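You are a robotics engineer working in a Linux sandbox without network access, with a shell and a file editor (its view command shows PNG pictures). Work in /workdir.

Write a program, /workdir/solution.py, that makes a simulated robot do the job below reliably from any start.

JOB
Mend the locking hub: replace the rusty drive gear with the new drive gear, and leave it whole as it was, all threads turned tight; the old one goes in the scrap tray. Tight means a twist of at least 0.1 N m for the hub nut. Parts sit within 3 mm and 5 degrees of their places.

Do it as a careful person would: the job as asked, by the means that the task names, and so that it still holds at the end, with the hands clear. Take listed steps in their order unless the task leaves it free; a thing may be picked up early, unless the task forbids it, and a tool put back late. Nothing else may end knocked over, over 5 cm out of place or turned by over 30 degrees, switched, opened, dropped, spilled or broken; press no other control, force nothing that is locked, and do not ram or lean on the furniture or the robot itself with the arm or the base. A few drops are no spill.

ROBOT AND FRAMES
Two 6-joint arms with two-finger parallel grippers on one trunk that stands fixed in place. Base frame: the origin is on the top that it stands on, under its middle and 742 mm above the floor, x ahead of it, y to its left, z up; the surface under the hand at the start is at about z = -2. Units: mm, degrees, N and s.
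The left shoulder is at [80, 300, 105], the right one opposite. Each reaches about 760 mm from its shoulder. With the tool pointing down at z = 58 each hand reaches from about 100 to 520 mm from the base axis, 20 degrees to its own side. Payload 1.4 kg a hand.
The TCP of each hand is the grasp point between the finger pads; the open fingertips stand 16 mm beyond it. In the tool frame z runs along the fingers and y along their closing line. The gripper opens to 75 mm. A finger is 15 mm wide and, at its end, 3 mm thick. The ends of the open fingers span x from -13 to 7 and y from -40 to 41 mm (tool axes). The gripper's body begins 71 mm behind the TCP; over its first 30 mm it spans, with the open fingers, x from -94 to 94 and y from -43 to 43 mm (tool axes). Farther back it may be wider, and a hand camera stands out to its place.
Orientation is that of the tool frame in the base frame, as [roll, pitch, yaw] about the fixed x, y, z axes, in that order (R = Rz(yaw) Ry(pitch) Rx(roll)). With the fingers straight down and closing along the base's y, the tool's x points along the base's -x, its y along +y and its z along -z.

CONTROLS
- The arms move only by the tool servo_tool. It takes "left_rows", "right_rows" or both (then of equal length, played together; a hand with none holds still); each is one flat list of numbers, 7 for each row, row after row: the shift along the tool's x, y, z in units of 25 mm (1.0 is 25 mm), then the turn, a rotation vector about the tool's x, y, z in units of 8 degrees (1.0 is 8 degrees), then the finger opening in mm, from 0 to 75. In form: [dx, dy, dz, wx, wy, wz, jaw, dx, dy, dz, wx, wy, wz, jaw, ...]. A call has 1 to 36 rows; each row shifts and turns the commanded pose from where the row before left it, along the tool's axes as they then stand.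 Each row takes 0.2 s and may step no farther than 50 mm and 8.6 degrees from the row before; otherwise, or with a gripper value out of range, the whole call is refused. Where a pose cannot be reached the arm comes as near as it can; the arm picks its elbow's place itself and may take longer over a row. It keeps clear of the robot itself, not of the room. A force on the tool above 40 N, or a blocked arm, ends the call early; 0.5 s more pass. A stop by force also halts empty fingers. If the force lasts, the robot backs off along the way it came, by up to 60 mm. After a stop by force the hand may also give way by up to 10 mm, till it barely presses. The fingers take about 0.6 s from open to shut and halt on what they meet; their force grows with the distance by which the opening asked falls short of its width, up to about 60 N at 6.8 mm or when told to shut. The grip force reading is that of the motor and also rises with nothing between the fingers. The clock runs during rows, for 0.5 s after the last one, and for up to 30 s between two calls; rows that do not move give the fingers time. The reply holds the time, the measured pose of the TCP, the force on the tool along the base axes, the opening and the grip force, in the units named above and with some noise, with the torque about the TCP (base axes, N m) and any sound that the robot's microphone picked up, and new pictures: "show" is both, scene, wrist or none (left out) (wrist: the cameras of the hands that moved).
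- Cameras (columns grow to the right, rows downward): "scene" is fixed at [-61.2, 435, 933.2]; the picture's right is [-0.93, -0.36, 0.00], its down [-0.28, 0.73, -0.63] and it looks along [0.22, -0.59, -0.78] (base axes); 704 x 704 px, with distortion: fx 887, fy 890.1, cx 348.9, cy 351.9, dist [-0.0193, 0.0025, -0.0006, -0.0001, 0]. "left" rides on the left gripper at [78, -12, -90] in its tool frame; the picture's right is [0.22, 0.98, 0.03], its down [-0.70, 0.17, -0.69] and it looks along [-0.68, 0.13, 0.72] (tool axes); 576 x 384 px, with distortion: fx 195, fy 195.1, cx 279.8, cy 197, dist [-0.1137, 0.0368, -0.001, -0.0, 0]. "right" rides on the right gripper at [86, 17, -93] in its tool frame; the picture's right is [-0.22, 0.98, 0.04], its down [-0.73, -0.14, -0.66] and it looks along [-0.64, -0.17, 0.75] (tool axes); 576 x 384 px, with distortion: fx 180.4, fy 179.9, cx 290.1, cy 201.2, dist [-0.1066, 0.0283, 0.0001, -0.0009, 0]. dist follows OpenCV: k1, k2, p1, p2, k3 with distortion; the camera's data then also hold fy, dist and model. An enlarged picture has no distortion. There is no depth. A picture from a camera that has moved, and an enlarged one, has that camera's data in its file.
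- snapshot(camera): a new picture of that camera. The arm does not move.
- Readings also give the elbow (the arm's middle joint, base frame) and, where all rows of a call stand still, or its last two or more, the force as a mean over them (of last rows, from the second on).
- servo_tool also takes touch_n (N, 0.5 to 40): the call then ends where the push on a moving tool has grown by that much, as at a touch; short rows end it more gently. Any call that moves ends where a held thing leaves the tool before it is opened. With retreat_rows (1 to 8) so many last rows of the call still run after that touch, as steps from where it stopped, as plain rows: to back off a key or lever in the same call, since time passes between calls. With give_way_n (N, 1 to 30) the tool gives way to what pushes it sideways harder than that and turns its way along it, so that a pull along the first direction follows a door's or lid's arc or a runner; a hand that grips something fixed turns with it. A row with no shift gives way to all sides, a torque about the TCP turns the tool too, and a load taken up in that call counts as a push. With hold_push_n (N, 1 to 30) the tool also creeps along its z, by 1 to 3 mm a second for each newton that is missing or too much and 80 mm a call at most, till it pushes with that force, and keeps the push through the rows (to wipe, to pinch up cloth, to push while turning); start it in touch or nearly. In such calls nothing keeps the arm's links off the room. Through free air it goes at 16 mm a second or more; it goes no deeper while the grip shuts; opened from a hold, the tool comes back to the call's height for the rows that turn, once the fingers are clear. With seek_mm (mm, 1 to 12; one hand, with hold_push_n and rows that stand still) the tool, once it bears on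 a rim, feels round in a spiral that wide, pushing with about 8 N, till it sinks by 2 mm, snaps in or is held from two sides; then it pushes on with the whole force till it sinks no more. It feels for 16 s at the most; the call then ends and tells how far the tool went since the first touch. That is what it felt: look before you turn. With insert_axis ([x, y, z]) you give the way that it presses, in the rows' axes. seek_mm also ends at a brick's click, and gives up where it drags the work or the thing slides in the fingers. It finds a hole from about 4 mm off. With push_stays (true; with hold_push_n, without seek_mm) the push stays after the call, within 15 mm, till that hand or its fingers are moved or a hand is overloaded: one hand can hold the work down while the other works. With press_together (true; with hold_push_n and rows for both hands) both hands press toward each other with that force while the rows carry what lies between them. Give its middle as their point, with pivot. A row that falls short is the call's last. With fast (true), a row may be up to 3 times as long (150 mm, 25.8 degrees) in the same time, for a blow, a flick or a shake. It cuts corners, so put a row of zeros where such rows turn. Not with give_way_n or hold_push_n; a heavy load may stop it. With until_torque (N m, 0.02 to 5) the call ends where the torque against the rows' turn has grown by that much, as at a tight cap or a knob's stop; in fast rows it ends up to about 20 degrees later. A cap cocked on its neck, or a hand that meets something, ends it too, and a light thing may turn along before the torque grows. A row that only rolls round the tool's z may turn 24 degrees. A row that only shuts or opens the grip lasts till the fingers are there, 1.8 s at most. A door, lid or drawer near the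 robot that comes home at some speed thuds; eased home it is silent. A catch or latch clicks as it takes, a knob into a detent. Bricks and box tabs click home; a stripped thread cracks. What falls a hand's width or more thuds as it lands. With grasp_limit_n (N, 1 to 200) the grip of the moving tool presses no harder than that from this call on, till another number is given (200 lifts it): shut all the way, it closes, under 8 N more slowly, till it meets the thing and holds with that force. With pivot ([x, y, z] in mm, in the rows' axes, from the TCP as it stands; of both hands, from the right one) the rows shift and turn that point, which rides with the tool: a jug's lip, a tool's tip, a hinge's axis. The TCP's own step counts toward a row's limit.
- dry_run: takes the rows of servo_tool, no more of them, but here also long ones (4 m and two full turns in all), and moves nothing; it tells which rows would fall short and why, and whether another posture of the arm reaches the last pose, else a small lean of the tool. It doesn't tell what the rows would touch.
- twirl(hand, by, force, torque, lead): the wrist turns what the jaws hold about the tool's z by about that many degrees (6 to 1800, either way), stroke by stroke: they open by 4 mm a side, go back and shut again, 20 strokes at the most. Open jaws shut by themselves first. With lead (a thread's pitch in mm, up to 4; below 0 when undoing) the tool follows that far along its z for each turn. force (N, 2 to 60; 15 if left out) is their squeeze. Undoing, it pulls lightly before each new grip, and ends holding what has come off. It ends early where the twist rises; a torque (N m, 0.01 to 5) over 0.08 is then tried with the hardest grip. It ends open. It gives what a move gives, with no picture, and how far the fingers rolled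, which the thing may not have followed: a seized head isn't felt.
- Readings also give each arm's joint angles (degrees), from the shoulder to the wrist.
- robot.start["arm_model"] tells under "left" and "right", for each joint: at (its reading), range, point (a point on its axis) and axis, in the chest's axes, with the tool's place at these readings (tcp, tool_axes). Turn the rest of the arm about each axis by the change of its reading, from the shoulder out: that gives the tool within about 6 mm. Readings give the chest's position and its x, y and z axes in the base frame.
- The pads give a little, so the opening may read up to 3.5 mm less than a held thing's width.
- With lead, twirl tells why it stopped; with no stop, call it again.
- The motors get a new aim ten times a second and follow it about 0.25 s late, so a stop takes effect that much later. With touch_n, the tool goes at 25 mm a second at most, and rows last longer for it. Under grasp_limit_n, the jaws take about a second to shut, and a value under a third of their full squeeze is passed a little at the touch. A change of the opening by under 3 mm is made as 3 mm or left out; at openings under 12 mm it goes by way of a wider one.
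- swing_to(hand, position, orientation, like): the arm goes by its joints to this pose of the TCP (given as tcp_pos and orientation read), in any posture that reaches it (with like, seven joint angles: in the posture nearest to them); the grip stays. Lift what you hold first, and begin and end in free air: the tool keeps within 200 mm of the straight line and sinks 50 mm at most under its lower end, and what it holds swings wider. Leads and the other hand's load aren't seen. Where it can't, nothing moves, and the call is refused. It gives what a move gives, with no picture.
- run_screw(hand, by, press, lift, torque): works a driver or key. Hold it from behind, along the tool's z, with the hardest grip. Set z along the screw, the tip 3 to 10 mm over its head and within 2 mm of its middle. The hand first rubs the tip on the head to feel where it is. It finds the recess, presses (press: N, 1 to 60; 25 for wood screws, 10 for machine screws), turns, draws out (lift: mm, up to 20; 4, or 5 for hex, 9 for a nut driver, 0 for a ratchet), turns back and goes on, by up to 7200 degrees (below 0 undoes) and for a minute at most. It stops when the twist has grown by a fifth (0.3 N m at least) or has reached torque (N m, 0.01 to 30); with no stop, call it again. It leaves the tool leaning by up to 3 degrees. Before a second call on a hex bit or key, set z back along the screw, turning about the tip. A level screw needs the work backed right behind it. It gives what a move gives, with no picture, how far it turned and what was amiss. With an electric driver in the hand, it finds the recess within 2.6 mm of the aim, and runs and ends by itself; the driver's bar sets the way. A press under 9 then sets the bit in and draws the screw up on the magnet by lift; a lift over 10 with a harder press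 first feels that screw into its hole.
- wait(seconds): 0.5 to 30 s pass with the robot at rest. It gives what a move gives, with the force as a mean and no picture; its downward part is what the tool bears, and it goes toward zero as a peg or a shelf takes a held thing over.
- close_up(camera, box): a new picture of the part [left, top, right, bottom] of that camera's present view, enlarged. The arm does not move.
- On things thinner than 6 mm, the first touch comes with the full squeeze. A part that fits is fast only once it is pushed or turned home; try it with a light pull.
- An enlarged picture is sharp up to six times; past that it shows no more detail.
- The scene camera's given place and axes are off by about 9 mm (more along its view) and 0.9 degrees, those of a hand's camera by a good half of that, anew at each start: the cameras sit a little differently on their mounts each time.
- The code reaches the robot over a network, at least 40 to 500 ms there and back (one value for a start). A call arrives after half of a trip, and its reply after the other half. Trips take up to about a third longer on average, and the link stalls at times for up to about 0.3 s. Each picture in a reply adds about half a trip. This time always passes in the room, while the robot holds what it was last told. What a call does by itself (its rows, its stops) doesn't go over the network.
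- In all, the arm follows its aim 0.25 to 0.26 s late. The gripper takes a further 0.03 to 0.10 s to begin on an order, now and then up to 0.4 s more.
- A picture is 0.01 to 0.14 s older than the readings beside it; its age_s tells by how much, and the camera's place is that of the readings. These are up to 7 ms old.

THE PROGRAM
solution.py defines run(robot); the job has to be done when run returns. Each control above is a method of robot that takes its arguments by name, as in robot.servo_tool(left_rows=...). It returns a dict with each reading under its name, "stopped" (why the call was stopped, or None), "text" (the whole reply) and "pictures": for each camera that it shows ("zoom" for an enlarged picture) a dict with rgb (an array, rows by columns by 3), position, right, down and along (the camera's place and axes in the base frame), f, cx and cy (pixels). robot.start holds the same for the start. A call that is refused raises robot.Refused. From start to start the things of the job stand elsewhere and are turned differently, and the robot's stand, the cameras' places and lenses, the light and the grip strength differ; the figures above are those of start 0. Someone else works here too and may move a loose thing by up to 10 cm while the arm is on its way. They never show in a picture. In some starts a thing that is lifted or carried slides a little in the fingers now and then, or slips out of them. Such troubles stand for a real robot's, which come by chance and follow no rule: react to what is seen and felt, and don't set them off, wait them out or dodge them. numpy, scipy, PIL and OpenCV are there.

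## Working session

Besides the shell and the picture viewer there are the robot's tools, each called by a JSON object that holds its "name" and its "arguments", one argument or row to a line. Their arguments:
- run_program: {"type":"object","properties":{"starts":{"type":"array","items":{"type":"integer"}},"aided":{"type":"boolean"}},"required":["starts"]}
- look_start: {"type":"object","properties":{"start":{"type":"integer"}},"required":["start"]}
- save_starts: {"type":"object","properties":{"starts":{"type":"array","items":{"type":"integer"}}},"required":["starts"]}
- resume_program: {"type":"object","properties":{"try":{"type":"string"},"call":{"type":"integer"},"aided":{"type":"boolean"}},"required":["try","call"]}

Start 0 reads:
time_s: 0.0
left_tcp_pos: [396.7, 295.9, 117.3]
left_orientation: [-179.6, -0.9, -179.9]
left_contact_force: [-0.1, -0.2, 0.0]
left_torque: [-0.03, 0.03, 0.01]
left_opening: 75.0
left_grasp_force: 0.0
left_joint angles: [0.4, 25.2, 0.0, 75.6, 80.1, 89.6, 0.6]
left_elbow: [192.0, 299.0, 344.2]
right_tcp_pos: [395.9, -295.7, 122.6]
right_orientation: [179.6, -1.6, -179.8]
right_contact_force: [-0.8, 0.3, 0.1]
right_torque: [0.0, 0.0, 0.02]
right_opening: 75.0
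right_grasp_force: 0.0
right_joint angles: [0.5, 25.9, 0.0, 73.5, 82.2, 89.6, 0.2]
right_elbow: [195.1, -298.9, 342.9]
chest position: [0.1, 0.2, 105.0]
chest axes: [[1.0, 0.0, 0.0], [0.0, 1.0, 0.0], [0.0, 0.0, 1.0]]
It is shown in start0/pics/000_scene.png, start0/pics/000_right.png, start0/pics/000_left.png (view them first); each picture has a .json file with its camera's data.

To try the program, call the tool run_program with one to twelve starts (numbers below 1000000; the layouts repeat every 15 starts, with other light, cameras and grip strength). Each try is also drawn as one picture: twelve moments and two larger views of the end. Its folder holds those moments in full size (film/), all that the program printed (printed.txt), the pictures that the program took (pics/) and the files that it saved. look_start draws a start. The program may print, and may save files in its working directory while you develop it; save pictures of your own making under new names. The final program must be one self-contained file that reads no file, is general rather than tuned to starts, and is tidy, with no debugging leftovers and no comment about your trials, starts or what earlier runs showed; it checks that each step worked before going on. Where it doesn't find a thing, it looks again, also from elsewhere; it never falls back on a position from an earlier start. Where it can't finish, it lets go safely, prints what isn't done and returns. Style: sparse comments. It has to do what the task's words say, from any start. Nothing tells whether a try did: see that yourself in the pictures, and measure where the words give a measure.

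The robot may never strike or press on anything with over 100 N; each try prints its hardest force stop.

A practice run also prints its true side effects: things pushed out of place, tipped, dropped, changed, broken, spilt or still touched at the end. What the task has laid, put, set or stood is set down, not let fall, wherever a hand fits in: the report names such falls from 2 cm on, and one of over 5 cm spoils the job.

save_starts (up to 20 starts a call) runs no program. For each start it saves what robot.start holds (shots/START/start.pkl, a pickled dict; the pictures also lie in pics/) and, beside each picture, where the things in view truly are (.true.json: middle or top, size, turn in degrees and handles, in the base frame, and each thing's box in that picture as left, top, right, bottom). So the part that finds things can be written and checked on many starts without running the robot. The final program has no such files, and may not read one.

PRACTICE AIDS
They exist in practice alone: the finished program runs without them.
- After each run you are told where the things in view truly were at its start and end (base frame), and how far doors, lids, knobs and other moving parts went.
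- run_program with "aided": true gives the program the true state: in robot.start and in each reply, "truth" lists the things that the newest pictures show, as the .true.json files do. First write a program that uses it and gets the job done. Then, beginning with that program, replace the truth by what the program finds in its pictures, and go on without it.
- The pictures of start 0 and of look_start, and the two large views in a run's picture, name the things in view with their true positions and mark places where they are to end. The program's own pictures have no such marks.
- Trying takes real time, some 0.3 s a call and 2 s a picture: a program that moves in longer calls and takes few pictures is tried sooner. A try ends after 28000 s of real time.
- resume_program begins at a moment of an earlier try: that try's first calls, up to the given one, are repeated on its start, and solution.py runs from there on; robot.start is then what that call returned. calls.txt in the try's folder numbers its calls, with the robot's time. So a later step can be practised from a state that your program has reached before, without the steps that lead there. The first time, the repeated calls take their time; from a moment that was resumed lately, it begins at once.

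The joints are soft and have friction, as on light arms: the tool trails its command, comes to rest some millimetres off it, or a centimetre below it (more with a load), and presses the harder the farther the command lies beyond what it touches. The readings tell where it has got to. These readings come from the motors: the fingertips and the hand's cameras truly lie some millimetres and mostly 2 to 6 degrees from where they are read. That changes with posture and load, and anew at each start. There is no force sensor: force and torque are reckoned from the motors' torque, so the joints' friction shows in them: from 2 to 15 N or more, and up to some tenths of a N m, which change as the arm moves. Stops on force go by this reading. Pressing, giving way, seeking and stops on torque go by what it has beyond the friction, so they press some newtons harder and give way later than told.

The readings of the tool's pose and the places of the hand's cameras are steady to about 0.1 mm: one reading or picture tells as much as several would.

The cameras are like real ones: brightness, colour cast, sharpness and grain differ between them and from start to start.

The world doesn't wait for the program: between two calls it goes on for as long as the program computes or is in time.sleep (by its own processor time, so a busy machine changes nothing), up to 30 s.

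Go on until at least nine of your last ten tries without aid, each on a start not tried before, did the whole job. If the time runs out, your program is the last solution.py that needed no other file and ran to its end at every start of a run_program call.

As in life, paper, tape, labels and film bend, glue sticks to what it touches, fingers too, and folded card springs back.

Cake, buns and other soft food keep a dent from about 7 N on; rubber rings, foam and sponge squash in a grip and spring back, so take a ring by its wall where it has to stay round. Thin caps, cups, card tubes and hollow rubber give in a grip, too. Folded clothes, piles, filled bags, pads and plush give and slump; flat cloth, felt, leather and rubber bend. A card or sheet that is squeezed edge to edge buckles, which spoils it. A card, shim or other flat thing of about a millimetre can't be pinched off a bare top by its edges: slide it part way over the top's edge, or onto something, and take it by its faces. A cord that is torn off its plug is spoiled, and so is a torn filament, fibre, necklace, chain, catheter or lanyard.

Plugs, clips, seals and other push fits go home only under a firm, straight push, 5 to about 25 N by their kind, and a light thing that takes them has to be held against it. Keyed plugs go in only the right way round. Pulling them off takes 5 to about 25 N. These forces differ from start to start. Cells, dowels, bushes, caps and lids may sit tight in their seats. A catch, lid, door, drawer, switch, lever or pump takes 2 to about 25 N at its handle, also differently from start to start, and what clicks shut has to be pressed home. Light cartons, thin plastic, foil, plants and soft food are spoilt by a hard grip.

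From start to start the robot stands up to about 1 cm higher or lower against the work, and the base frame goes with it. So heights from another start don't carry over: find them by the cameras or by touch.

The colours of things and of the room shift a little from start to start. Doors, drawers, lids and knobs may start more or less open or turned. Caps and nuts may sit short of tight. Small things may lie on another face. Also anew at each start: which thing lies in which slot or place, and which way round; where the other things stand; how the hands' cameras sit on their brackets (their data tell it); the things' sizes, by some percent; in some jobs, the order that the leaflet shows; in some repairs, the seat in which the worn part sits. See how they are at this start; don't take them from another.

```bash
cd /workdir && ls -laR . | head -50 && cat start0/pics/*.json
```

```text
.:
total 16
drwxr-xr-x  4 agent agent 4096 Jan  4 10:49 .
drwxr-xr-x 22 root  root  4096 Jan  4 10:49 ..
drwxr-xr-x  2 agent agent 4096 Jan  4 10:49 pics
drwxr-xr-x  3 agent agent 4096 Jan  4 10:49 start0

./pics:
total 8
drwxr-xr-x 2 agent agent 4096 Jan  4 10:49 .
drwxr-xr-x 4 agent agent 4096 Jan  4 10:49 ..

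./start0:
total 12
drwxr-xr-x 3 agent agent 4096 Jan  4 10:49 .
drwxr-xr-x 4 agent agent 4096 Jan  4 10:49 ..
drwxr-xr-x 2 agent agent 4096 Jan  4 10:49 pics

./start0/pics:
total 1372
drwxr-xr-x 2 agent agent   4096 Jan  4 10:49 .
drwxr-xr-x 3 agent agent   4096 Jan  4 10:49 ..
-rw-r--r-- 1 agent agent    272 Jan  1  1970 000_left.json
-rw-r--r-- 1 agent agent 283582 Jan  1  1970 000_left.png
-rw-r--r-- 1 agent agent    277 Jan  1  1970 000_right.json
-rw-r--r-- 1 agent agent 305613 Jan  1  1970 000_right.png
-rw-r--r-- 1 agent agent    276 Jan  1  1970 000_scene.json
-rw-r--r-- 1 agent agent 790118 Jan  1  1970 000_scene.png
{"position": [320.7, 285.0, 208.8], "right": [-0.2182, 0.9754, -0.0321], "down": [0.7106, 0.1815, 0.6797], "along": [0.6688, 0.1255, -0.7328], "f": 195.0, "cx": 279.8, "cy": 197.0, "fy": 195.1, "dist": [-0.1137, 0.0368, -0.001, -0.0, 0], "model": "radial", "age_s": 0.019}{"position": [312.8, -280.2, 218.0], "right": [0.2117, 0.9767, -0.0358], "down": [0.7534, -0.1397, 0.6426], "along": [0.6226, -0.1631, -0.7653], "f": 180.4, "cx": 290.1, "cy": 201.2, "fy": 179.9, "dist": [-0.1066, 0.0283, 0.0001, -0.0009, 0], "model": "radial", "age_s": 0.019}{"position": [-61.2, 435.0, 933.2], "right": [-0.9345, -0.3561, 0.0], "down": [-0.2775, 0.7282, -0.6267], "along": [0.2231, -0.5856, -0.7793], "f": 887.0, "cx": 348.9, "cy": 351.9, "fy": 890.1, "dist": [-0.0193, 0.0025, -0.0006, -0.0001, 0], "model": "radial", "age_s": 0.056}
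```

View /workdir/start0/pics/000_scene.png

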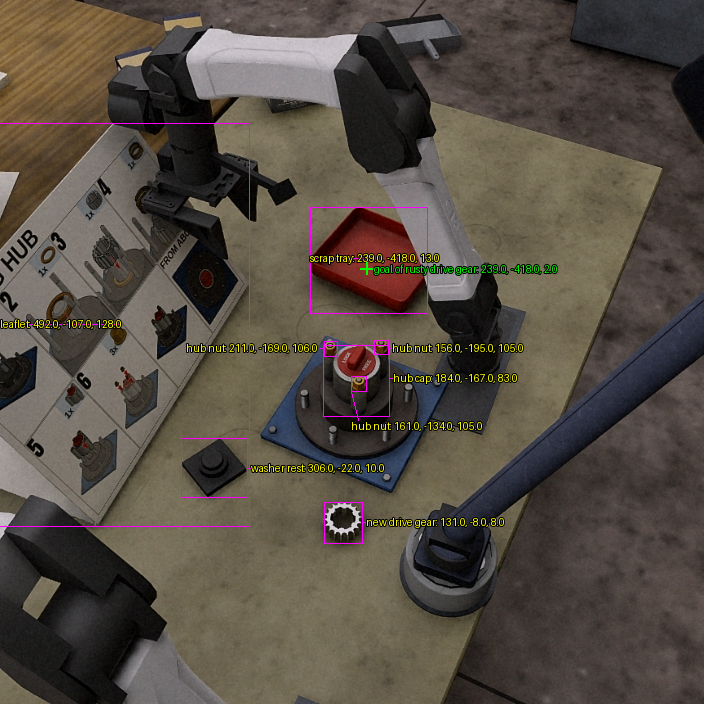

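View /workdir/start0/pics/000_right.png

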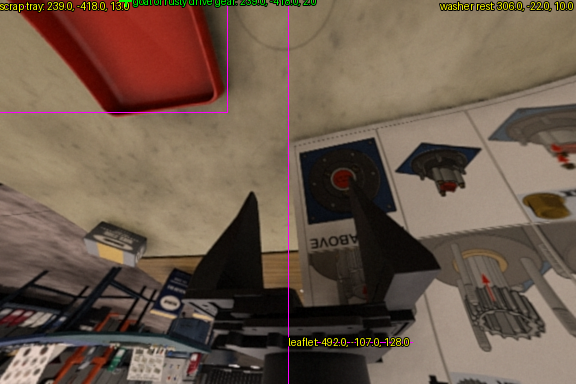

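View /workdir/start0/pics/000_left.png

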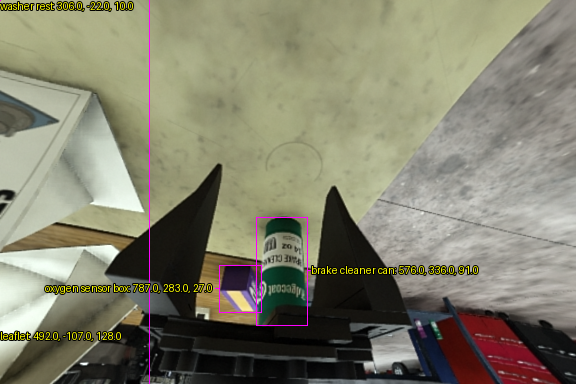

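{"name": "save_starts", "arguments": {
  "starts": [0,1,2,3,4,5,6,7,8,9,10,11,12,13,14,15,16,17,18,19]
}}

```text
shots/0: start.pkl, pics/000_scene.true.json, pics/000_right.true.json, pics/000_left.true.json
shots/1: start.pkl, pics/000_scene.true.json, pics/000_right.true.json, pics/000_left.true.json
shots/2: start.pkl, pics/000_scene.true.json, pics/000_right.true.json, pics/000_left.true.json
shots/3: start.pkl, pics/000_scene.true.json, pics/000_right.true.json, pics/000_left.true.json
shots/4: start.pkl, pics/000_scene.true.json, pics/000_right.true.json, pics/000_left.true.json
shots/5: start.pkl, pics/000_scene.true.json, pics/000_right.true.json, pics/000_left.true.json
shots/6: start.pkl, pics/000_scene.true.json, pics/000_right.true.json, pics/000_left.true.json
shots/7: start.pkl, pics/000_scene.true.json, pics/000_right.true.json, pics/000_left.true.json
shots/8: start.pkl, pics/000_scene.true.json, pics/000_right.true.json, pics/000_left.true.json
shots/9: start.pkl, pics/000_scene.true.json, pics/000_right.true.json, pics/000_left.true.json
shots/10: start.pkl, pics/000_scene.true.json, pics/000_right.true.json, pics/000_left.true.json
shots/11: start.pkl, pics/000_scene.true.json, pics/000_right.true.json, pics/000_left.true.json
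shots/12: start.pkl, pics/000_scene.true.json, pics/000_right.true.json, pics/000_left.true.json
shots/13: start.pkl, pics/000_scene.true.json, pics/000_right.true.json, pics/000_left.true.json
shots/14: start.pkl, pics/000_scene.true.json, pics/000_right.true.json, pics/000_left.true.json
shots/15: start.pkl, pics/000_scene.true.json, pics/000_right.true.json, pics/000_left.true.json
shots/16: start.pkl, pics/000_scene.true.json, pics/000_right.true.json, pics/000_left.true.json
shots/17: start.pkl, pics/000_scene.true.json, pics/000_right.true.json, pics/000_left.true.json
shots/18: start.pkl, pics/000_scene.true.json, pics/000_right.true.json, pics/000_left.true.json
shots/19: start.pkl, pics/000_scene.true.json, pics/000_right.true.json, pics/000_left.true.json
```

```bash
cd /workdir && ls -R shots | head -30; cat shots/0/pics/*.true.json; nproc; free -g; python3 -c "import cv2,scipy,numpy,sys;print(cv2.__version__,scipy.__version__,numpy.__version__,sys.version)"; pip list 2>/dev/null
```

```text
shots:
0
1
10
11
12
13
14
15
16
17
18
19
2
3
4
5
6
7
8
9

shots/0:
pics
start.pkl

shots/0/pics:
000_left.json
000_left.png
000_left.true.json
{"time_s": 0.0, "things": [{"name": "new drive gear", "centre": [131.0, -8.0, 8.0], "size": [45.0, 44.0, 20.0], "yaw": -134.0, "tilt": 0, "foot_top_z": [-2.0, 18.0]}, {"name": "hub cap", "centre": [184.0, -167.0, 83.0], "size": [80.0, 73.0, 65.0], "yaw": -95.0, "tilt": 0, "foot_top_z": [50.0, 115.0]}, {"name": "hub nut", "centre": [211.0, -169.0, 106.0], "size": [17.0, 17.0, 11.0], "yaw": -41.0, "tilt": 0, "foot_top_z": [101.0, 111.0]}, {"name": "hub nut", "centre": [161.0, -134.0, 105.0], "size": [17.0, 17.0, 11.0], "yaw": -137.0, "tilt": 0, "foot_top_z": [99.0, 110.0]}, {"name": "hub nut", "centre": [156.0, -195.0, 105.0], "size":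 [17.0, 17.0, 11.0], "yaw": -49.0, "tilt": 0, "foot_top_z": [100.0, 110.0]}, {"name": "scrap", "top": [239.0, -418.0, 2.0], "size": [132.0, 153.0], "yaw": -100.0}, {"name": "brake cleaner can", "centre": [576.0, 336.0, 91.0], "size": [63.0, 61.0, 186.0], "yaw": -70.0, "tilt": 0, "foot_top_z": [-2.0, 184.0], "box": [256, 217, 307, 325]}, {"name": "leaflet", "centre": [492.0, -107.0, 128.0], "size": [411.0, 189.0, 260.0], "yaw": -90.0, "tilt": 0, "foot_top_z": [-2.0, 258.0], "box": [-479, -24, 149, 691]}, {"name": "scrap tray", "centre": [239.0, -418.0, 13.0], "size": [138.0, 158.0, 30.0], "yaw": -100.0, "tilt": 0, "foot_top_z": [-2.0, 28.0]}, {"name": "washer rest", "centre": [306.0, -22.0, 10.0], "size": [57.0, 57.0, 24.0], "yaw": -119.0, "tilt": 0, "foot_top_z": [-2.0, 22.0], "box": [-466, -279, -339, -156]}, {"name": "oxygen sensor box", "centre": [787.0, 283.0, 27.0], "size": [59.0, 129.0, 59.0], "yaw": 107.0, "tilt": 0, "foot_top_z": [-2.0, 57.0], "box": [219, 265, 261, 312]}]}{"time_s": 0.0, "things": [{"name": "new drive gear", "centre": [131.0, -8.0, 8.0], "size": [45.0, 44.0, 20.0], "yaw": -134.0, "tilt": 0, "foot_top_z": [-2.0, 18.0]}, {"name": "hub cap", "centre": [184.0, -167.0, 83.0], "size": [80.0, 73.0, 65.0], "yaw": -95.0, "tilt": 0, "foot_top_z": [50.0, 115.0]}, {"name": "hub nut", "centre": [211.0, -169.0, 106.0], "size": [17.0, 17.0, 11.0], "yaw": -41.0, "tilt": 0, "foot_top_z": [101.0, 111.0]}, {"name": "hub nut", "centre": [161.0, -134.0, 105.0], "size": [17.0, 17.0, 11.0], "yaw": -137.0, "tilt": 0, "foot_top_z": [99.0, 110.0]}, {"name": "hub nut", "centre": [156.0, -195.0, 105.0], "size": [17.0, 17.0, 11.0], "yaw": -49.0, "tilt": 0, "foot_top_z": [100.0, 110.0]}, {"name": "scrap", "top": [239.0, -418.0, 2.0], "size": [132.0, 153.0], "yaw": -100.0}, {"name":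 "brake cleaner can", "centre": [576.0, 336.0, 91.0], "size": [63.0, 61.0, 186.0], "yaw": -70.0, "tilt": 0, "foot_top_z": [-2.0, 184.0]}, {"name": "leaflet", "centre": [492.0, -107.0, 128.0], "size": [411.0, 189.0, 260.0], "yaw": -90.0, "tilt": 0, "foot_top_z": [-2.0, 258.0], "box": [288, -18, 1034, 697]}, {"name": "scrap tray", "centre": [239.0, -418.0, 13.0], "size": [138.0, 158.0, 30.0], "yaw": -100.0, "tilt": 0, "foot_top_z": [-2.0, 28.0], "box": [-166, -168, 227, 112]}, {"name": "washer rest", "centre": [306.0, -22.0, 10.0], "size": [57.0, 57.0, 24.0], "yaw": -119.0, "tilt": 0, "foot_top_z": [-2.0, 22.0], "box": [629, -294, 1034, -39]}, {"name": "oxygen sensor box", "centre": [787.0, 283.0, 27.0], "size": [59.0, 129.0, 59.0], "yaw": 107.0, "tilt": 0, "foot_top_z": [-2.0, 57.0]}]}{"time_s": 0.0, "things": [{"name": "new drive gear", "centre": [131.0, -8.0, 8.0], "size": [45.0, 44.0, 20.0], "yaw": -134.0, "tilt": 0, "foot_top_z": [-2.0, 18.0], "box": [324, 502, 362, 543]}, {"name": "hub cap", "centre": [184.0, -167.0, 83.0], "size": [80.0, 73.0, 65.0], "yaw": -95.0, "tilt": 0, "foot_top_z": [50.0, 115.0], "box": [323, 345, 389, 416]}, {"name": "hub nut", "centre": [211.0, -169.0, 106.0], "size": [17.0, 17.0, 11.0], "yaw": -41.0, "tilt": 0, "foot_top_z": [101.0, 111.0], "box": [324, 341, 337, 356]}, {"name": "hub nut", "centre": [161.0, -134.0, 105.0], "size": [17.0, 17.0, 11.0], "yaw": -137.0, "tilt": 0, "foot_top_z": [99.0, 110.0], "box": [351, 376, 366, 391]}, {"name": "hub nut", "centre": [156.0, -195.0, 105.0], "size": [17.0, 17.0, 11.0], "yaw": -49.0, "tilt": 0, "foot_top_z": [100.0, 110.0], "box": [374, 340, 388, 354]}, {"name": "scrap", "top": [239.0, -418.0, 2.0], "size": [132.0, 153.0], "yaw": -100.0}, {"name": "brake cleaner can", "centre": [576.0, 336.0, 91.0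], "size": [63.0, 61.0, 186.0], "yaw": -70.0, "tilt": 0, "foot_top_z": [-2.0, 184.0]}, {"name": "leaflet", "centre": [492.0, -107.0, 128.0], "size": [411.0, 189.0, 260.0], "yaw": -90.0, "tilt": 0, "foot_top_z": [-2.0, 258.0], "box": [-9, 123, 249, 526]}, {"name": "scrap tray", "centre": [239.0, -418.0, 13.0], "size": [138.0, 158.0, 30.0], "yaw": -100.0, "tilt": 0, "foot_top_z": [-2.0, 28.0], "box": [310, 207, 427, 313]}, {"name": "washer rest", "centre": [306.0, -22.0, 10.0], "size": [57.0, 57.0, 24.0], "yaw": -119.0, "tilt": 0, "foot_top_z": [-2.0, 22.0], "box": [181, 438, 247, 497]}, {"name": "oxygen sensor box", "centre": [787.0, 283.0, 27.0], "size": [59.0, 129.0, 59.0], "yaw": 107.0, "tilt": 0, "foot_top_z": [-2.0, 57.0]}]}2
               total        used        free      shared  buff/cache   available
Mem:               3           0           3           0           0           3
Swap:              0           0           0
4.12.0 1.16.1 2.3.5 3.13.15 (main, Aug  5 2026, 12:25:43) [GCC 15.3.0]
```

```bash
cd /workdir && mkdir -p dev && cat > dev/mont.py <<'E'
import cv2,numpy as np,json,pickle
for k in range(2):
    ims=[cv2.imread(f'shots/{i}/pics/000_scene.png') for i in range(k*8,k*8+8)]
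    for i,im in enumerate(ims): cv2.putText(im,str(k*8+i),(10,40),0,1.3,(0,255,255),3)
    m=np.vstack([np.hstack(ims[:4]),np.hstack(ims[4:])])
    cv2.imwrite(f'dev/m{k}.png',cv2.resize(m,None,fx=.7,fy=.7,interpolation=cv2.INTER_AREA))
for i in range(20):
    t=json.load(open(f'shots/{i}/pics/000_scene.true.json'))['things']
    s=pickle.load(open(f'shots/{i}/start.pkl','rb'))
    print(i, np.round(s['pictures']['scene']['position']), s['left_tcp_pos'], s['right_tcp_pos'])
    for x in t:
        if x['name'] in('new drive gear','hub cap','scrap tray','washer rest','leaflet'): print('   ',x['name'],x.get('centre'),x['size'],x['yaw'],x.get('tilt'),end=';')
    print()
    print('    others', [(x['name'],x.get('centre')) for x in t if x['name'] not in ('new drive gear','hub cap','scrap tray','washer rest','leaflet','hub nut','scrap')])
print(s.keys()); print(s['arm_model']); print(s['text'])
E
python3 dev/mont.py
```

```text
0 [-61. 435. 933.] [396.7, 295.9, 117.3] [395.9, -295.7, 122.6]
    new drive gear [131.0, -8.0, 8.0] [45.0, 44.0, 20.0] -134.0 0;    hub cap [184.0, -167.0, 83.0] [80.0, 73.0, 65.0] -95.0 0;    leaflet [492.0, -107.0, 128.0] [411.0, 189.0, 260.0] -90.0 0;    scrap tray [239.0, -418.0, 13.0] [138.0, 158.0, 30.0] -100.0 0;    washer rest [306.0, -22.0, 10.0] [57.0, 57.0, 24.0] -119.0 0;
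    others [('brake cleaner can', [576.0, 336.0, 91.0]), ('oxygen sensor box', [787.0, 283.0, 27.0])]
1 [ 709. -496. 1182.] [394.3, 296.0, 115.7] [396.8, -295.6, 121.0]
    new drive gear [203.0, -135.0, 6.0] [47.0, 47.0, 21.0] 111.0 0;    hub cap [134.0, 50.0, 86.0] [85.0, 78.0, 69.0] 82.0 0;    scrap tray [250.0, 434.0, 9.0] [136.0, 177.0, 27.0] 105.0 0;    washer rest [9.0, -175.0, 8.0] [61.0, 61.0, 25.0] 32.0 0;
    others []
2 [-272. -444.  750.] [395.0, 295.5, 139.2] [396.0, -296.0, 121.5]
    new drive gear [160.0, 332.0, 6.0] [48.0, 48.0, 22.0] -132.0 0;    hub cap [207.0, 119.0, 87.0] [87.0, 79.0, 70.0] -94.0 0;    washer rest [323.0, 320.0, 8.0] [62.0, 62.0, 26.0] -101.0 180;    leaflet [479.0, 114.0, 138.0] [454.0, 208.0, 287.0] -94.0 0;    scrap tray [167.0, -122.0, 9.0] [130.0, 183.0, 29.0] -132.0 0;
    others [('wheel studs box', [575.0, -390.0, 21.0]), ('headlamp bulb box', [757.0, -342.0, 46.0])]
3 [-358.  381.  746.] [397.1, 295.4, 114.1] [397.0, -295.2, 120.0]
    new drive gear [-31.0, 105.0, 8.0] [50.0, 50.0, 23.0] -101.0 0;    hub cap [173.0, -36.0, 92.0] [90.0, 83.0, 73.0] -80.0 0;    scrap tray [267.0, -374.0, 10.0] [125.0, 176.0, 29.0] -35.0 0;    washer rest [237.0, 207.0, 10.0] [65.0, 65.0, 27.0] -111.0 180;    leaflet [471.0, 7.0, 127.0] [413.0, 189.0, 261.0] -76.0 0;
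    others [('brake cleaner can', [455.0, 524.0, 95.0]), ('brake cleaner can cap', [455.0, 524.0, 188.0]), ('wheel studs box', [656.0, -433.0, 21.0])]
4 [-149.  452.  923.] [396.4, 296.3, 127.4] [306.0, -296.2, 125.5]
    new drive gear [145.0, 40.0, 7.0] [50.0, 50.0, 23.0] -103.0 0;    hub cap [153.0, -127.0, 92.0] [90.0, 83.0, 73.0] -95.0 0;    leaflet [435.0, -210.0, 136.0] [443.0, 203.0, 280.0] -93.0 0;    scrap tray [117.0, -516.0, 10.0] [127.0, 162.0, 28.0] -86.0 0;    washer rest [273.0, 19.0, 10.0] [65.0, 65.0, 27.0] -118.0 0;
    others [('brake cleaner can', [557.0, 425.0, 96.0]), ('brake cleaner can cap', [557.0, 425.0, 189.0]), ('wheel studs box', [429.0, -666.0, 21.0]), ('oxygen sensor box', [791.0, 308.0, 25.0])]
5 [-563.  742.  848.] [398.1, 295.7, 114.9] [304.0, -296.1, 126.8]
    new drive gear [146.0, 47.0, 0.0] [45.0, 45.0, 20.0] -63.0 0;    hub cap [183.0, -156.0, 76.0] [81.0, 74.0, 66.0] -88.0 0;    leaflet [478.0, -140.0, 130.0] [443.0, 203.0, 280.0] -91.0 0;    scrap tray [288.0, -534.0, 5.0] [125.0, 180.0, 30.0] -51.0 0;    washer rest [280.0, 38.0, 2.0] [58.0, 58.0, 24.0] -117.0 0;
    others [('brake cleaner can', [563.0, 375.0, 96.0]), ('brake cleaner can cap', [563.0, 375.0, 195.0]), ('oxygen sensor box', [742.0, 426.0, 19.0])]
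6 [ 418. -616. 1226.] [397.1, 295.9, 115.6] [396.8, -295.7, 120.7]
    new drive gear [263.0, -11.0, 9.0] [46.0, 46.0, 21.0] 129.0 0;    hub cap [96.0, 95.0, 87.0] [83.0, 76.0, 67.0] 82.0 0;    scrap tray [227.0, 474.0, 13.0] [125.0, 162.0, 28.0] 138.0 0;
    others []
7 [ 30. 508. 876.] [396.8, 295.5, 125.1] [304.8, -296.0, 126.2]
    new drive gear [52.0, 112.0, 6.0] [49.0, 48.0, 22.0] -116.0 0;    hub cap [191.0, -65.0, 87.0] [87.0, 80.0, 71.0] -90.0 0;    leaflet [445.0, -171.0, 136.0] [448.0, 205.0, 283.0] -102.0 0;    washer rest [283.0, 98.0, 8.0] [62.0, 62.0, 26.0] -116.0 0;    scrap tray [167.0, -488.0, 8.0] [135.0, 183.0, 27.0] -96.0 0;
    others [('brake cleaner can', [554.0, 438.0, 92.0]), ('brake cleaner can cap', [554.0, 438.0, 183.0]), ('wheel studs box', [536.0, -609.0, 21.0]), ('oxygen sensor box', [797.0, 466.0, 26.0])]
8 [-325. -869.  378.] [398.1, 294.9, 114.3] [397.1, -295.6, 120.1]
    new drive gear [-17.0, 118.0, 1.0] [44.0, 43.0, 20.0] -81.0 0;    hub cap [192.0, -42.0, 74.0] [78.0, 72.0, 64.0] -78.0 0;    washer rest [275.0, 204.0, 3.0] [56.0, 56.0, 23.0] 148.0 180;    scrap tray [194.0, -428.0, 5.0] [120.0, 171.0, 27.0] -91.0 0;    leaflet [490.0, 26.0, 124.0] [420.0, 193.0, 265.0] -92.0 0;
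    others [('brake cleaner can', [476.0, 548.0, 93.0]), ('brake cleaner can cap', [476.0, 548.0, 189.0]), ('wheel studs box', [676.0, -455.0, 18.0]), ('oxygen sensor box', [678.0, 566.0, 19.0])]
9 [-430.  338.  762.] [397.6, 296.1, 104.3] [397.5, -295.4, 123.7]
    new drive gear [133.0, -9.0, 2.0] [44.0, 44.0, 20.0] -100.0 0;    hub cap [190.0, -121.0, 76.0] [79.0, 72.0, 64.0] -87.0 0;    leaflet [480.0, -166.0, 123.0] [412.0, 189.0, 260.0] -78.0 0;    washer rest [279.0, 115.0, 4.0] [56.0, 56.0, 23.0] -109.0 0;    scrap tray [274.0, -542.0, 7.0] [131.0, 159.0, 28.0] -124.0 0;
    others [('brake cleaner can', [564.0, 396.0, 98.0]), ('brake cleaner can cap', [564.0, 396.0, 198.0]), ('wheel studs box', [613.0, -656.0, 16.0])]
10 [826. 941. 817.] [393.0, 298.1, 112.6] [398.6, -296.1, 119.1]
    new drive gear [232.0, -7.0, 5.0] [48.0, 48.0, 22.0] 75.0 0;    hub cap [101.0, 89.0, 85.0] [86.0, 79.0, 70.0] 79.0 0;    scrap tray [247.0, 348.0, 9.0] [130.0, 179.0, 30.0] 79.0 0;
    others []
11 [-217. -461.  757.] [396.5, 296.0, 124.9] [396.8, -295.7, 120.0]
    new drive gear [234.0, 269.0, 4.0] [44.0, 43.0, 20.0] -85.0 0;    hub cap [199.0, 136.0, 77.0] [78.0, 72.0, 63.0] -99.0 0;    washer rest [322.0, 268.0, 6.0] [56.0, 56.0, 23.0] -73.0 0;    leaflet [469.0, 136.0, 128.0] [424.0, 195.0, 268.0] -101.0 0;    scrap tray [135.0, -133.0, 9.0] [122.0, 182.0, 29.0] -110.0 0;
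    others [('wheel studs box', [484.0, -395.0, 18.0]), ('headlamp bulb box', [667.0, -396.0, 51.0]), ('brake cleaner can', [692.0, 583.0, 100.0]), ('brake cleaner can cap', [692.0, 583.0, 200.0])]
12 [-377.  330.  890.] [396.2, 296.1, 120.3] [304.7, -296.4, 125.7]
    new drive gear [144.0, -31.0, 7.0] [44.0, 44.0, 20.0] -80.0 0;    hub cap [176.0, -166.0, 81.0] [79.0, 73.0, 64.0] -92.0 0;    leaflet [457.0, -288.0, 135.0] [438.0, 201.0, 277.0] -83.0 0;    washer rest [295.0, 60.0, 9.0] [57.0, 57.0, 24.0] 99.0 180;    scrap tray [82.0, -515.0, 11.0] [130.0, 175.0, 28.0] -102.0 0;
    others [('brake cleaner can', [533.0, 327.0, 102.0]), ('brake cleaner can cap', [533.0, 327.0, 202.0]), ('oxygen sensor box', [774.0, 320.0, 29.0])]
13 [-342.  363.  782.] [396.9, 295.8, 115.2] [397.0, -295.3, 120.0]
    new drive gear [137.0, 112.0, 10.0] [44.0, 44.0, 20.0] -106.0 0;    hub cap [191.0, -122.0, 84.0] [79.0, 73.0, 64.0] -86.0 0;    leaflet [491.0, -197.0, 125.0] [395.0, 181.0, 249.0] -77.0 0;    scrap tray [239.0, -365.0, 14.0] [126.0, 176.0, 28.0] -73.0 0;    washer rest [290.0, 43.0, 12.0] [57.0, 57.0, 24.0] 90.0 180;
    others [('brake cleaner can', [495.0, 495.0, 104.0]), ('brake cleaner can cap', [495.0, 495.0, 203.0]), ('wheel studs box', [585.0, -587.0, 25.0]), ('oxygen sensor box', [739.0, 476.0, 30.0])]
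14 [-396.  939.  874.] [398.2, 295.3, 114.2] [237.3, -461.0, 125.8]
    new drive gear [157.0, 144.0, 4.0] [46.0, 46.0, 21.0] -131.0 0;    hub cap [163.0, -86.0, 82.0] [83.0, 76.0, 67.0] -104.0 0;    scrap tray [129.0, -507.0, 8.0] [134.0, 162.0, 29.0] -83.0 0;    washer rest [351.0, 109.0, 6.0] [59.0, 59.0, 25.0] 106.0 180;    leaflet [417.0, -189.0, 131.0] [434.0, 199.0, 274.0] -108.0 0;
    others [('wheel studs box', [370.0, -658.0, 17.0]), ('brake cleaner can', [669.0, 315.0, 87.0]), ('headlamp bulb box', [630.0, -635.0, 46.0])]
15 [-266.  590. 1194.] [396.3, 295.8, 117.1] [395.7, -295.7, 122.9]
    new drive gear [131.0, -8.0, 8.0] [45.0, 44.0, 20.0] -134.0 0;    hub cap [184.0, -167.0, 83.0] [80.0, 73.0, 65.0] -95.0 0;    leaflet [492.0, -107.0, 128.0] [411.0, 189.0, 260.0] -90.0 0;    scrap tray [239.0, -418.0, 13.0] [138.0, 158.0, 30.0] -100.0 0;    washer rest [306.0, -22.0, 10.0] [57.0, 57.0, 24.0] -119.0 0;
    others [('brake cleaner can', [576.0, 336.0, 91.0]), ('oxygen sensor box', [787.0, 283.0, 27.0])]
16 [ 480. -417.  886.] [394.6, 295.9, 115.7] [396.9, -295.7, 120.9]
    new drive gear [203.0, -135.0, 6.0] [47.0, 47.0, 21.0] 111.0 0;    hub cap [134.0, 50.0, 86.0] [85.0, 78.0, 69.0] 82.0 0;    scrap tray [250.0, 434.0, 9.0] [136.0, 177.0, 27.0] 105.0 0;
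    others []
17 [-123.  713. 1163.] [394.7, 295.7, 139.3] [395.8, -296.4, 121.4]
    new drive gear [160.0, 332.0, 6.0] [48.0, 48.0, 22.0] -132.0 0;    hub cap [207.0, 119.0, 87.0] [87.0, 79.0, 70.0] -94.0 0;    washer rest [323.0, 320.0, 8.0] [62.0, 62.0, 26.0] -101.0 180;    leaflet [479.0, 114.0, 138.0] [454.0, 208.0, 287.0] -94.0 0;    scrap tray [167.0, -122.0, 9.0] [130.0, 183.0, 29.0] -132.0 0;
    others [('wheel studs box', [575.0, -390.0, 21.0]), ('headlamp bulb box', [757.0, -342.0, 46.0]), ('headlamp bulb box', [755.0, -497.0, 46.0])]
18 [-179.  320.  922.] [397.1, 295.0, 114.2] [396.9, -295.0, 120.1]
    new drive gear [-31.0, 105.0, 8.0] [50.0, 50.0, 23.0] -101.0 0;    hub cap [173.0, -36.0, 92.0] [90.0, 83.0, 73.0] -80.0 0;    scrap tray [267.0, -374.0, 10.0] [125.0, 176.0, 29.0] -35.0 0;    washer rest [237.0, 207.0, 10.0] [65.0, 65.0, 27.0] -111.0 180;    leaflet [471.0, 7.0, 127.0] [413.0, 189.0, 261.0] -76.0 0;
    others [('brake cleaner can', [455.0, 524.0, 95.0]), ('brake cleaner can cap', [455.0, 524.0, 188.0]), ('wheel studs box', [656.0, -433.0, 21.0]), ('oxygen sensor box', [680.0, 528.0, 25.0])]
19 [-288.  461.  846.] [396.6, 296.1, 127.4] [306.1, -296.3, 125.2]
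    new drive gear [145.0, 40.0, 7.0] [50.0, 50.0, 23.0] -103.0 0;    hub cap [153.0, -127.0, 92.0] [90.0, 83.0, 73.0] -95.0 0;    leaflet [435.0, -210.0, 136.0] [443.0, 203.0, 280.0] -93.0 0;    scrap tray [117.0, -516.0, 10.0] [127.0, 162.0, 28.0] -86.0 0;    washer rest [273.0, 19.0, 10.0] [65.0, 65.0, 27.0] -118.0 0;
    others [('brake cleaner can', [557.0, 425.0, 96.0]), ('brake cleaner can cap', [557.0, 425.0, 189.0]), ('wheel studs box', [429.0, -666.0, 21.0]), ('oxygen sensor box', [791.0, 308.0, 25.0])]
dict_keys(['stopped', 'text', 'time_s', 'left_tcp_pos', 'left_orientation', 'left_contact_force', 'left_torque', 'left_opening', 'left_grasp_force', 'left_joint angles', 'left_elbow', 'right_tcp_pos', 'right_orientation', 'right_contact_force', 'right_torque', 'right_opening', 'right_grasp_force', 'right_joint angles', 'right_elbow', 'chest position', 'chest axes', 'pictures', 'arm_model'])
{'left': {'at': [0.43, 25.54, 0.01, 72.87, 82.65, 89.74, 0.63], 'range': [[-148.0, 173.0], [-88.0, 118.0], [0.0, 0.0], [2.0, 175.0], [-88.0, 88.0], [2.0, 178.0], [-118.0, 118.0]], 'point': [[60.0, 300.0, -40.9], [80.0, 299.8, 0.0], [80.0, 299.8, 0.0], [193.8, 299.0, 238.2], [445.0, 297.1, 261.7], [483.1, 296.8, 187.0], [442.9, 297.0, 152.5]], 'axis': [[0.0, 0.0, -1.0], [0.0075, 1.0, 0.0], [0.0, 0.0, 0.0], [0.0075, 1.0, 0.0], [0.0075, 1.0, 0.0], [0.9998, -0.0075, -0.0185], [0.0185, 0.0044, 0.9998]], 'slides': [False, False, False, False, False, False, False], 'tcp': [396.5, 296.2, 22.3], 'tool_axes': [[-0.9998, -0.0035, 0.0186], [-0.0035, 1.0, -0.0044], [-0.0185, -0.0044, -0.9998]]}, 'right': {'at': [0.53, 4.9, 0.0, 99.63, 76.61, 89.77, 0.82], 'range': [[-148.0, 173.0], [-88.0, 118.0], [0.0, 0.0], [2.0, 175.0], [-88.0, 88.0], [2.0, 178.0], [-118.0, 118.0]], 'point': [[60.0, -300.0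, -40.9], [80.0, -299.8, 0.0], [80.0, -299.8, 0.0], [102.6, -299.6, 263.1], [354.8, -297.2, 259.7], [392.8, -296.9, 184.9], [352.6, -297.1, 150.4]], 'axis': [[0.0, 0.0, 1.0], [-0.0093, 1.0, 0.0], [0.0, 0.0, 0.0], [-0.0093, 1.0, 0.0], [-0.0093, 1.0, 0.0], [-0.9998, -0.0093, 0.02], [-0.02, 0.0038, -0.9998]], 'slides': [False, False, False, False, False, False, False], 'tcp': [306.0, -296.4, 20.3], 'tool_axes': [[-0.9998, 0.005, 0.02], [0.005, 1.0, 0.0037], [-0.02, 0.0038, -0.9998]]}}
time_s: 0.0
left_tcp_pos: [396.6, 296.1, 127.4]
left_orientation: [-179.8, -1.1, -179.8]
left_contact_force: [-0.6, -0.7, -0.4]
left_torque: [-0.01, 0.03, -0.01]
left_opening: 74.9
left_grasp_force: 0.2
left_joint angles: [0.4, 25.5, 0.0, 72.9, 82.6, 89.7, 0.6]
left_elbow: [194.0, 298.9, 343.0]
right_tcp_pos: [306.1, -296.3, 125.2]
right_orientation: [179.8, -1.1, 179.7]
right_contact_force: [0.4, -0.4, -0.2]
right_torque: [0.02, -0.01, -0.01]
right_opening: 74.9
right_grasp_force: 0.0
right_joint angles: [0.5, 4.9, 0.0, 99.6, 76.6, 89.8, 0.8]
right_elbow: [103.1, -299.9, 368.2]
chest position: [-0.0, -0.0, 105.0]
chest axes: [[1.0, 0.0, 0.0], [0.0, 1.0, 0.0], [0.0, 0.0, 1.0]]
```

View /workdir/dev/m0.png

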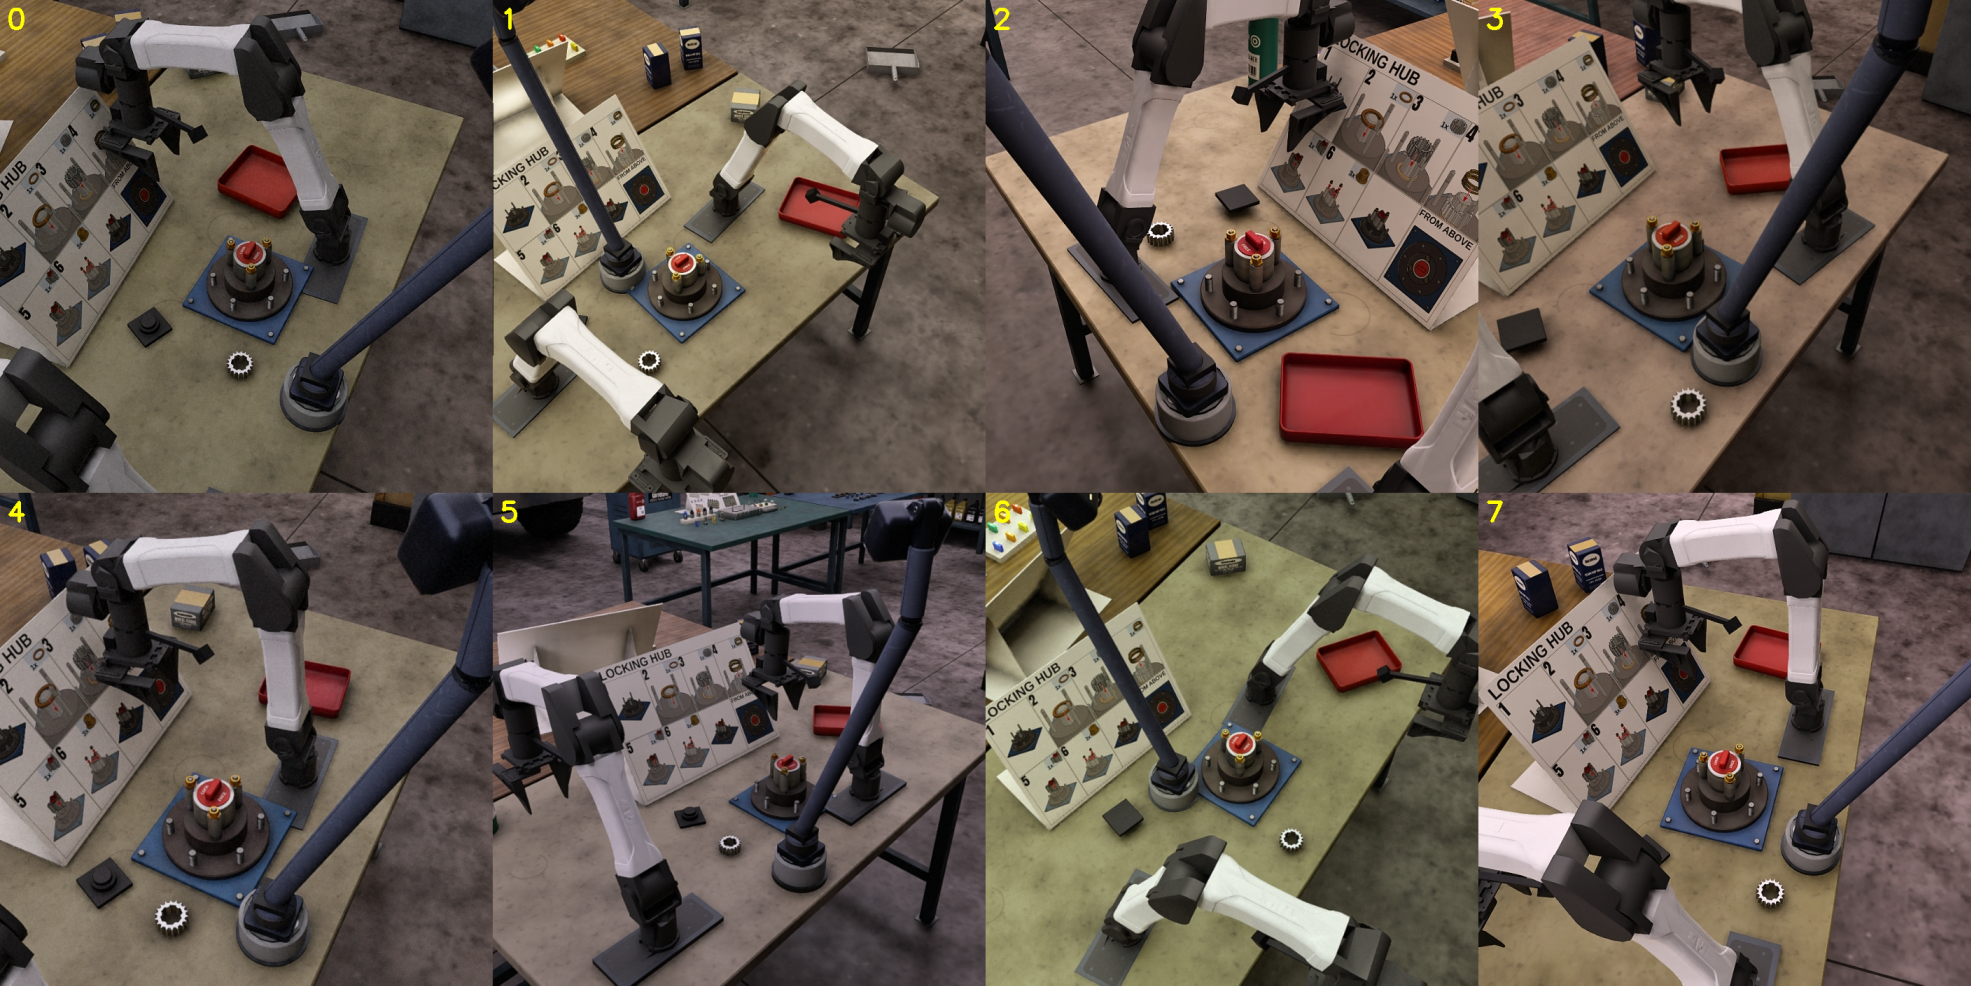

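View /workdir/dev/m1.png

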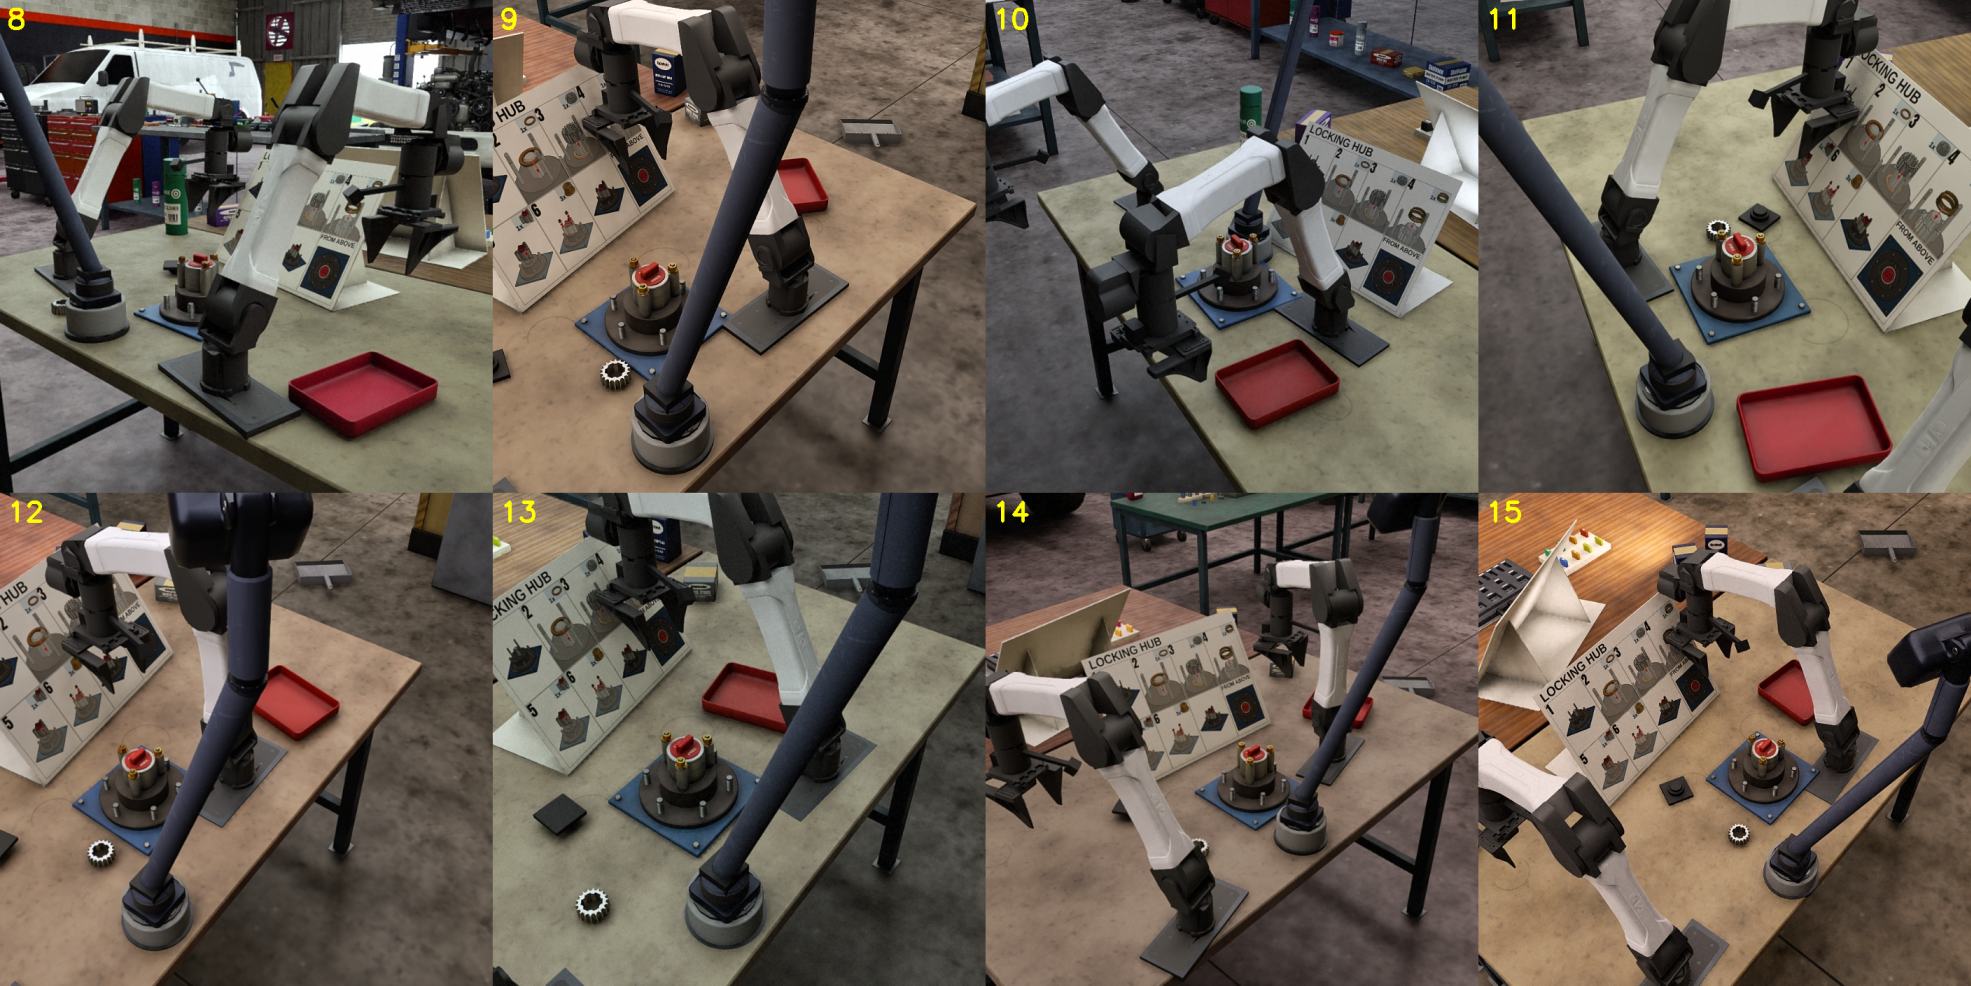

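```bash
cd /workdir && cat > solution.py <<'E'
import numpy as np
def run(robot):
    tr=robot.start['truth']
    print(type(tr), tr if not isinstance(tr,dict) else tr.keys())
    p=robot.start['pictures']['scene']
    print({k:v for k,v in p.items() if k!='rgb'})
    def proj(X):
        d=np.array(X)-p['position']
        z=d@np.array(p['along'])
        return p['cx']+p['f']*d@np.array(p['right'])/z,p['cy']+p['f']*d@np.array(p['down'])/z,z
    things=tr['things'] if isinstance(tr,dict) and 'things' in tr else tr
    def cu(X,r):
        u,v,z=proj(X); h=r*p['f']/z
        u=min(max(u,h),703-h);v=min(max(v,h),703-h)
        o=robot.close_up(camera='scene',box=[int(u-h),int(v-h),int(u+h),int(v+h)])
        print(o['text'],{k:(v if k!='rgb' else v.shape) for k,v in o['pictures']['zoom'].items()})
    for t in things:
        if t['name']=='hub cap':
            cu(t['centre'],60); cu(np.array(t['centre'])-[0,0,40],130)
        if t['name'] in('new drive gear','washer rest'): cu(t['centre'],50)
        if t['name']=='leaflet':
            c=np.array(t['centre'])
            for dy in (-140,0,140):
                cu(c+[0,dy,50],85); cu(c+[-60,dy,-60],85)
E
```

```text
(no output)
```

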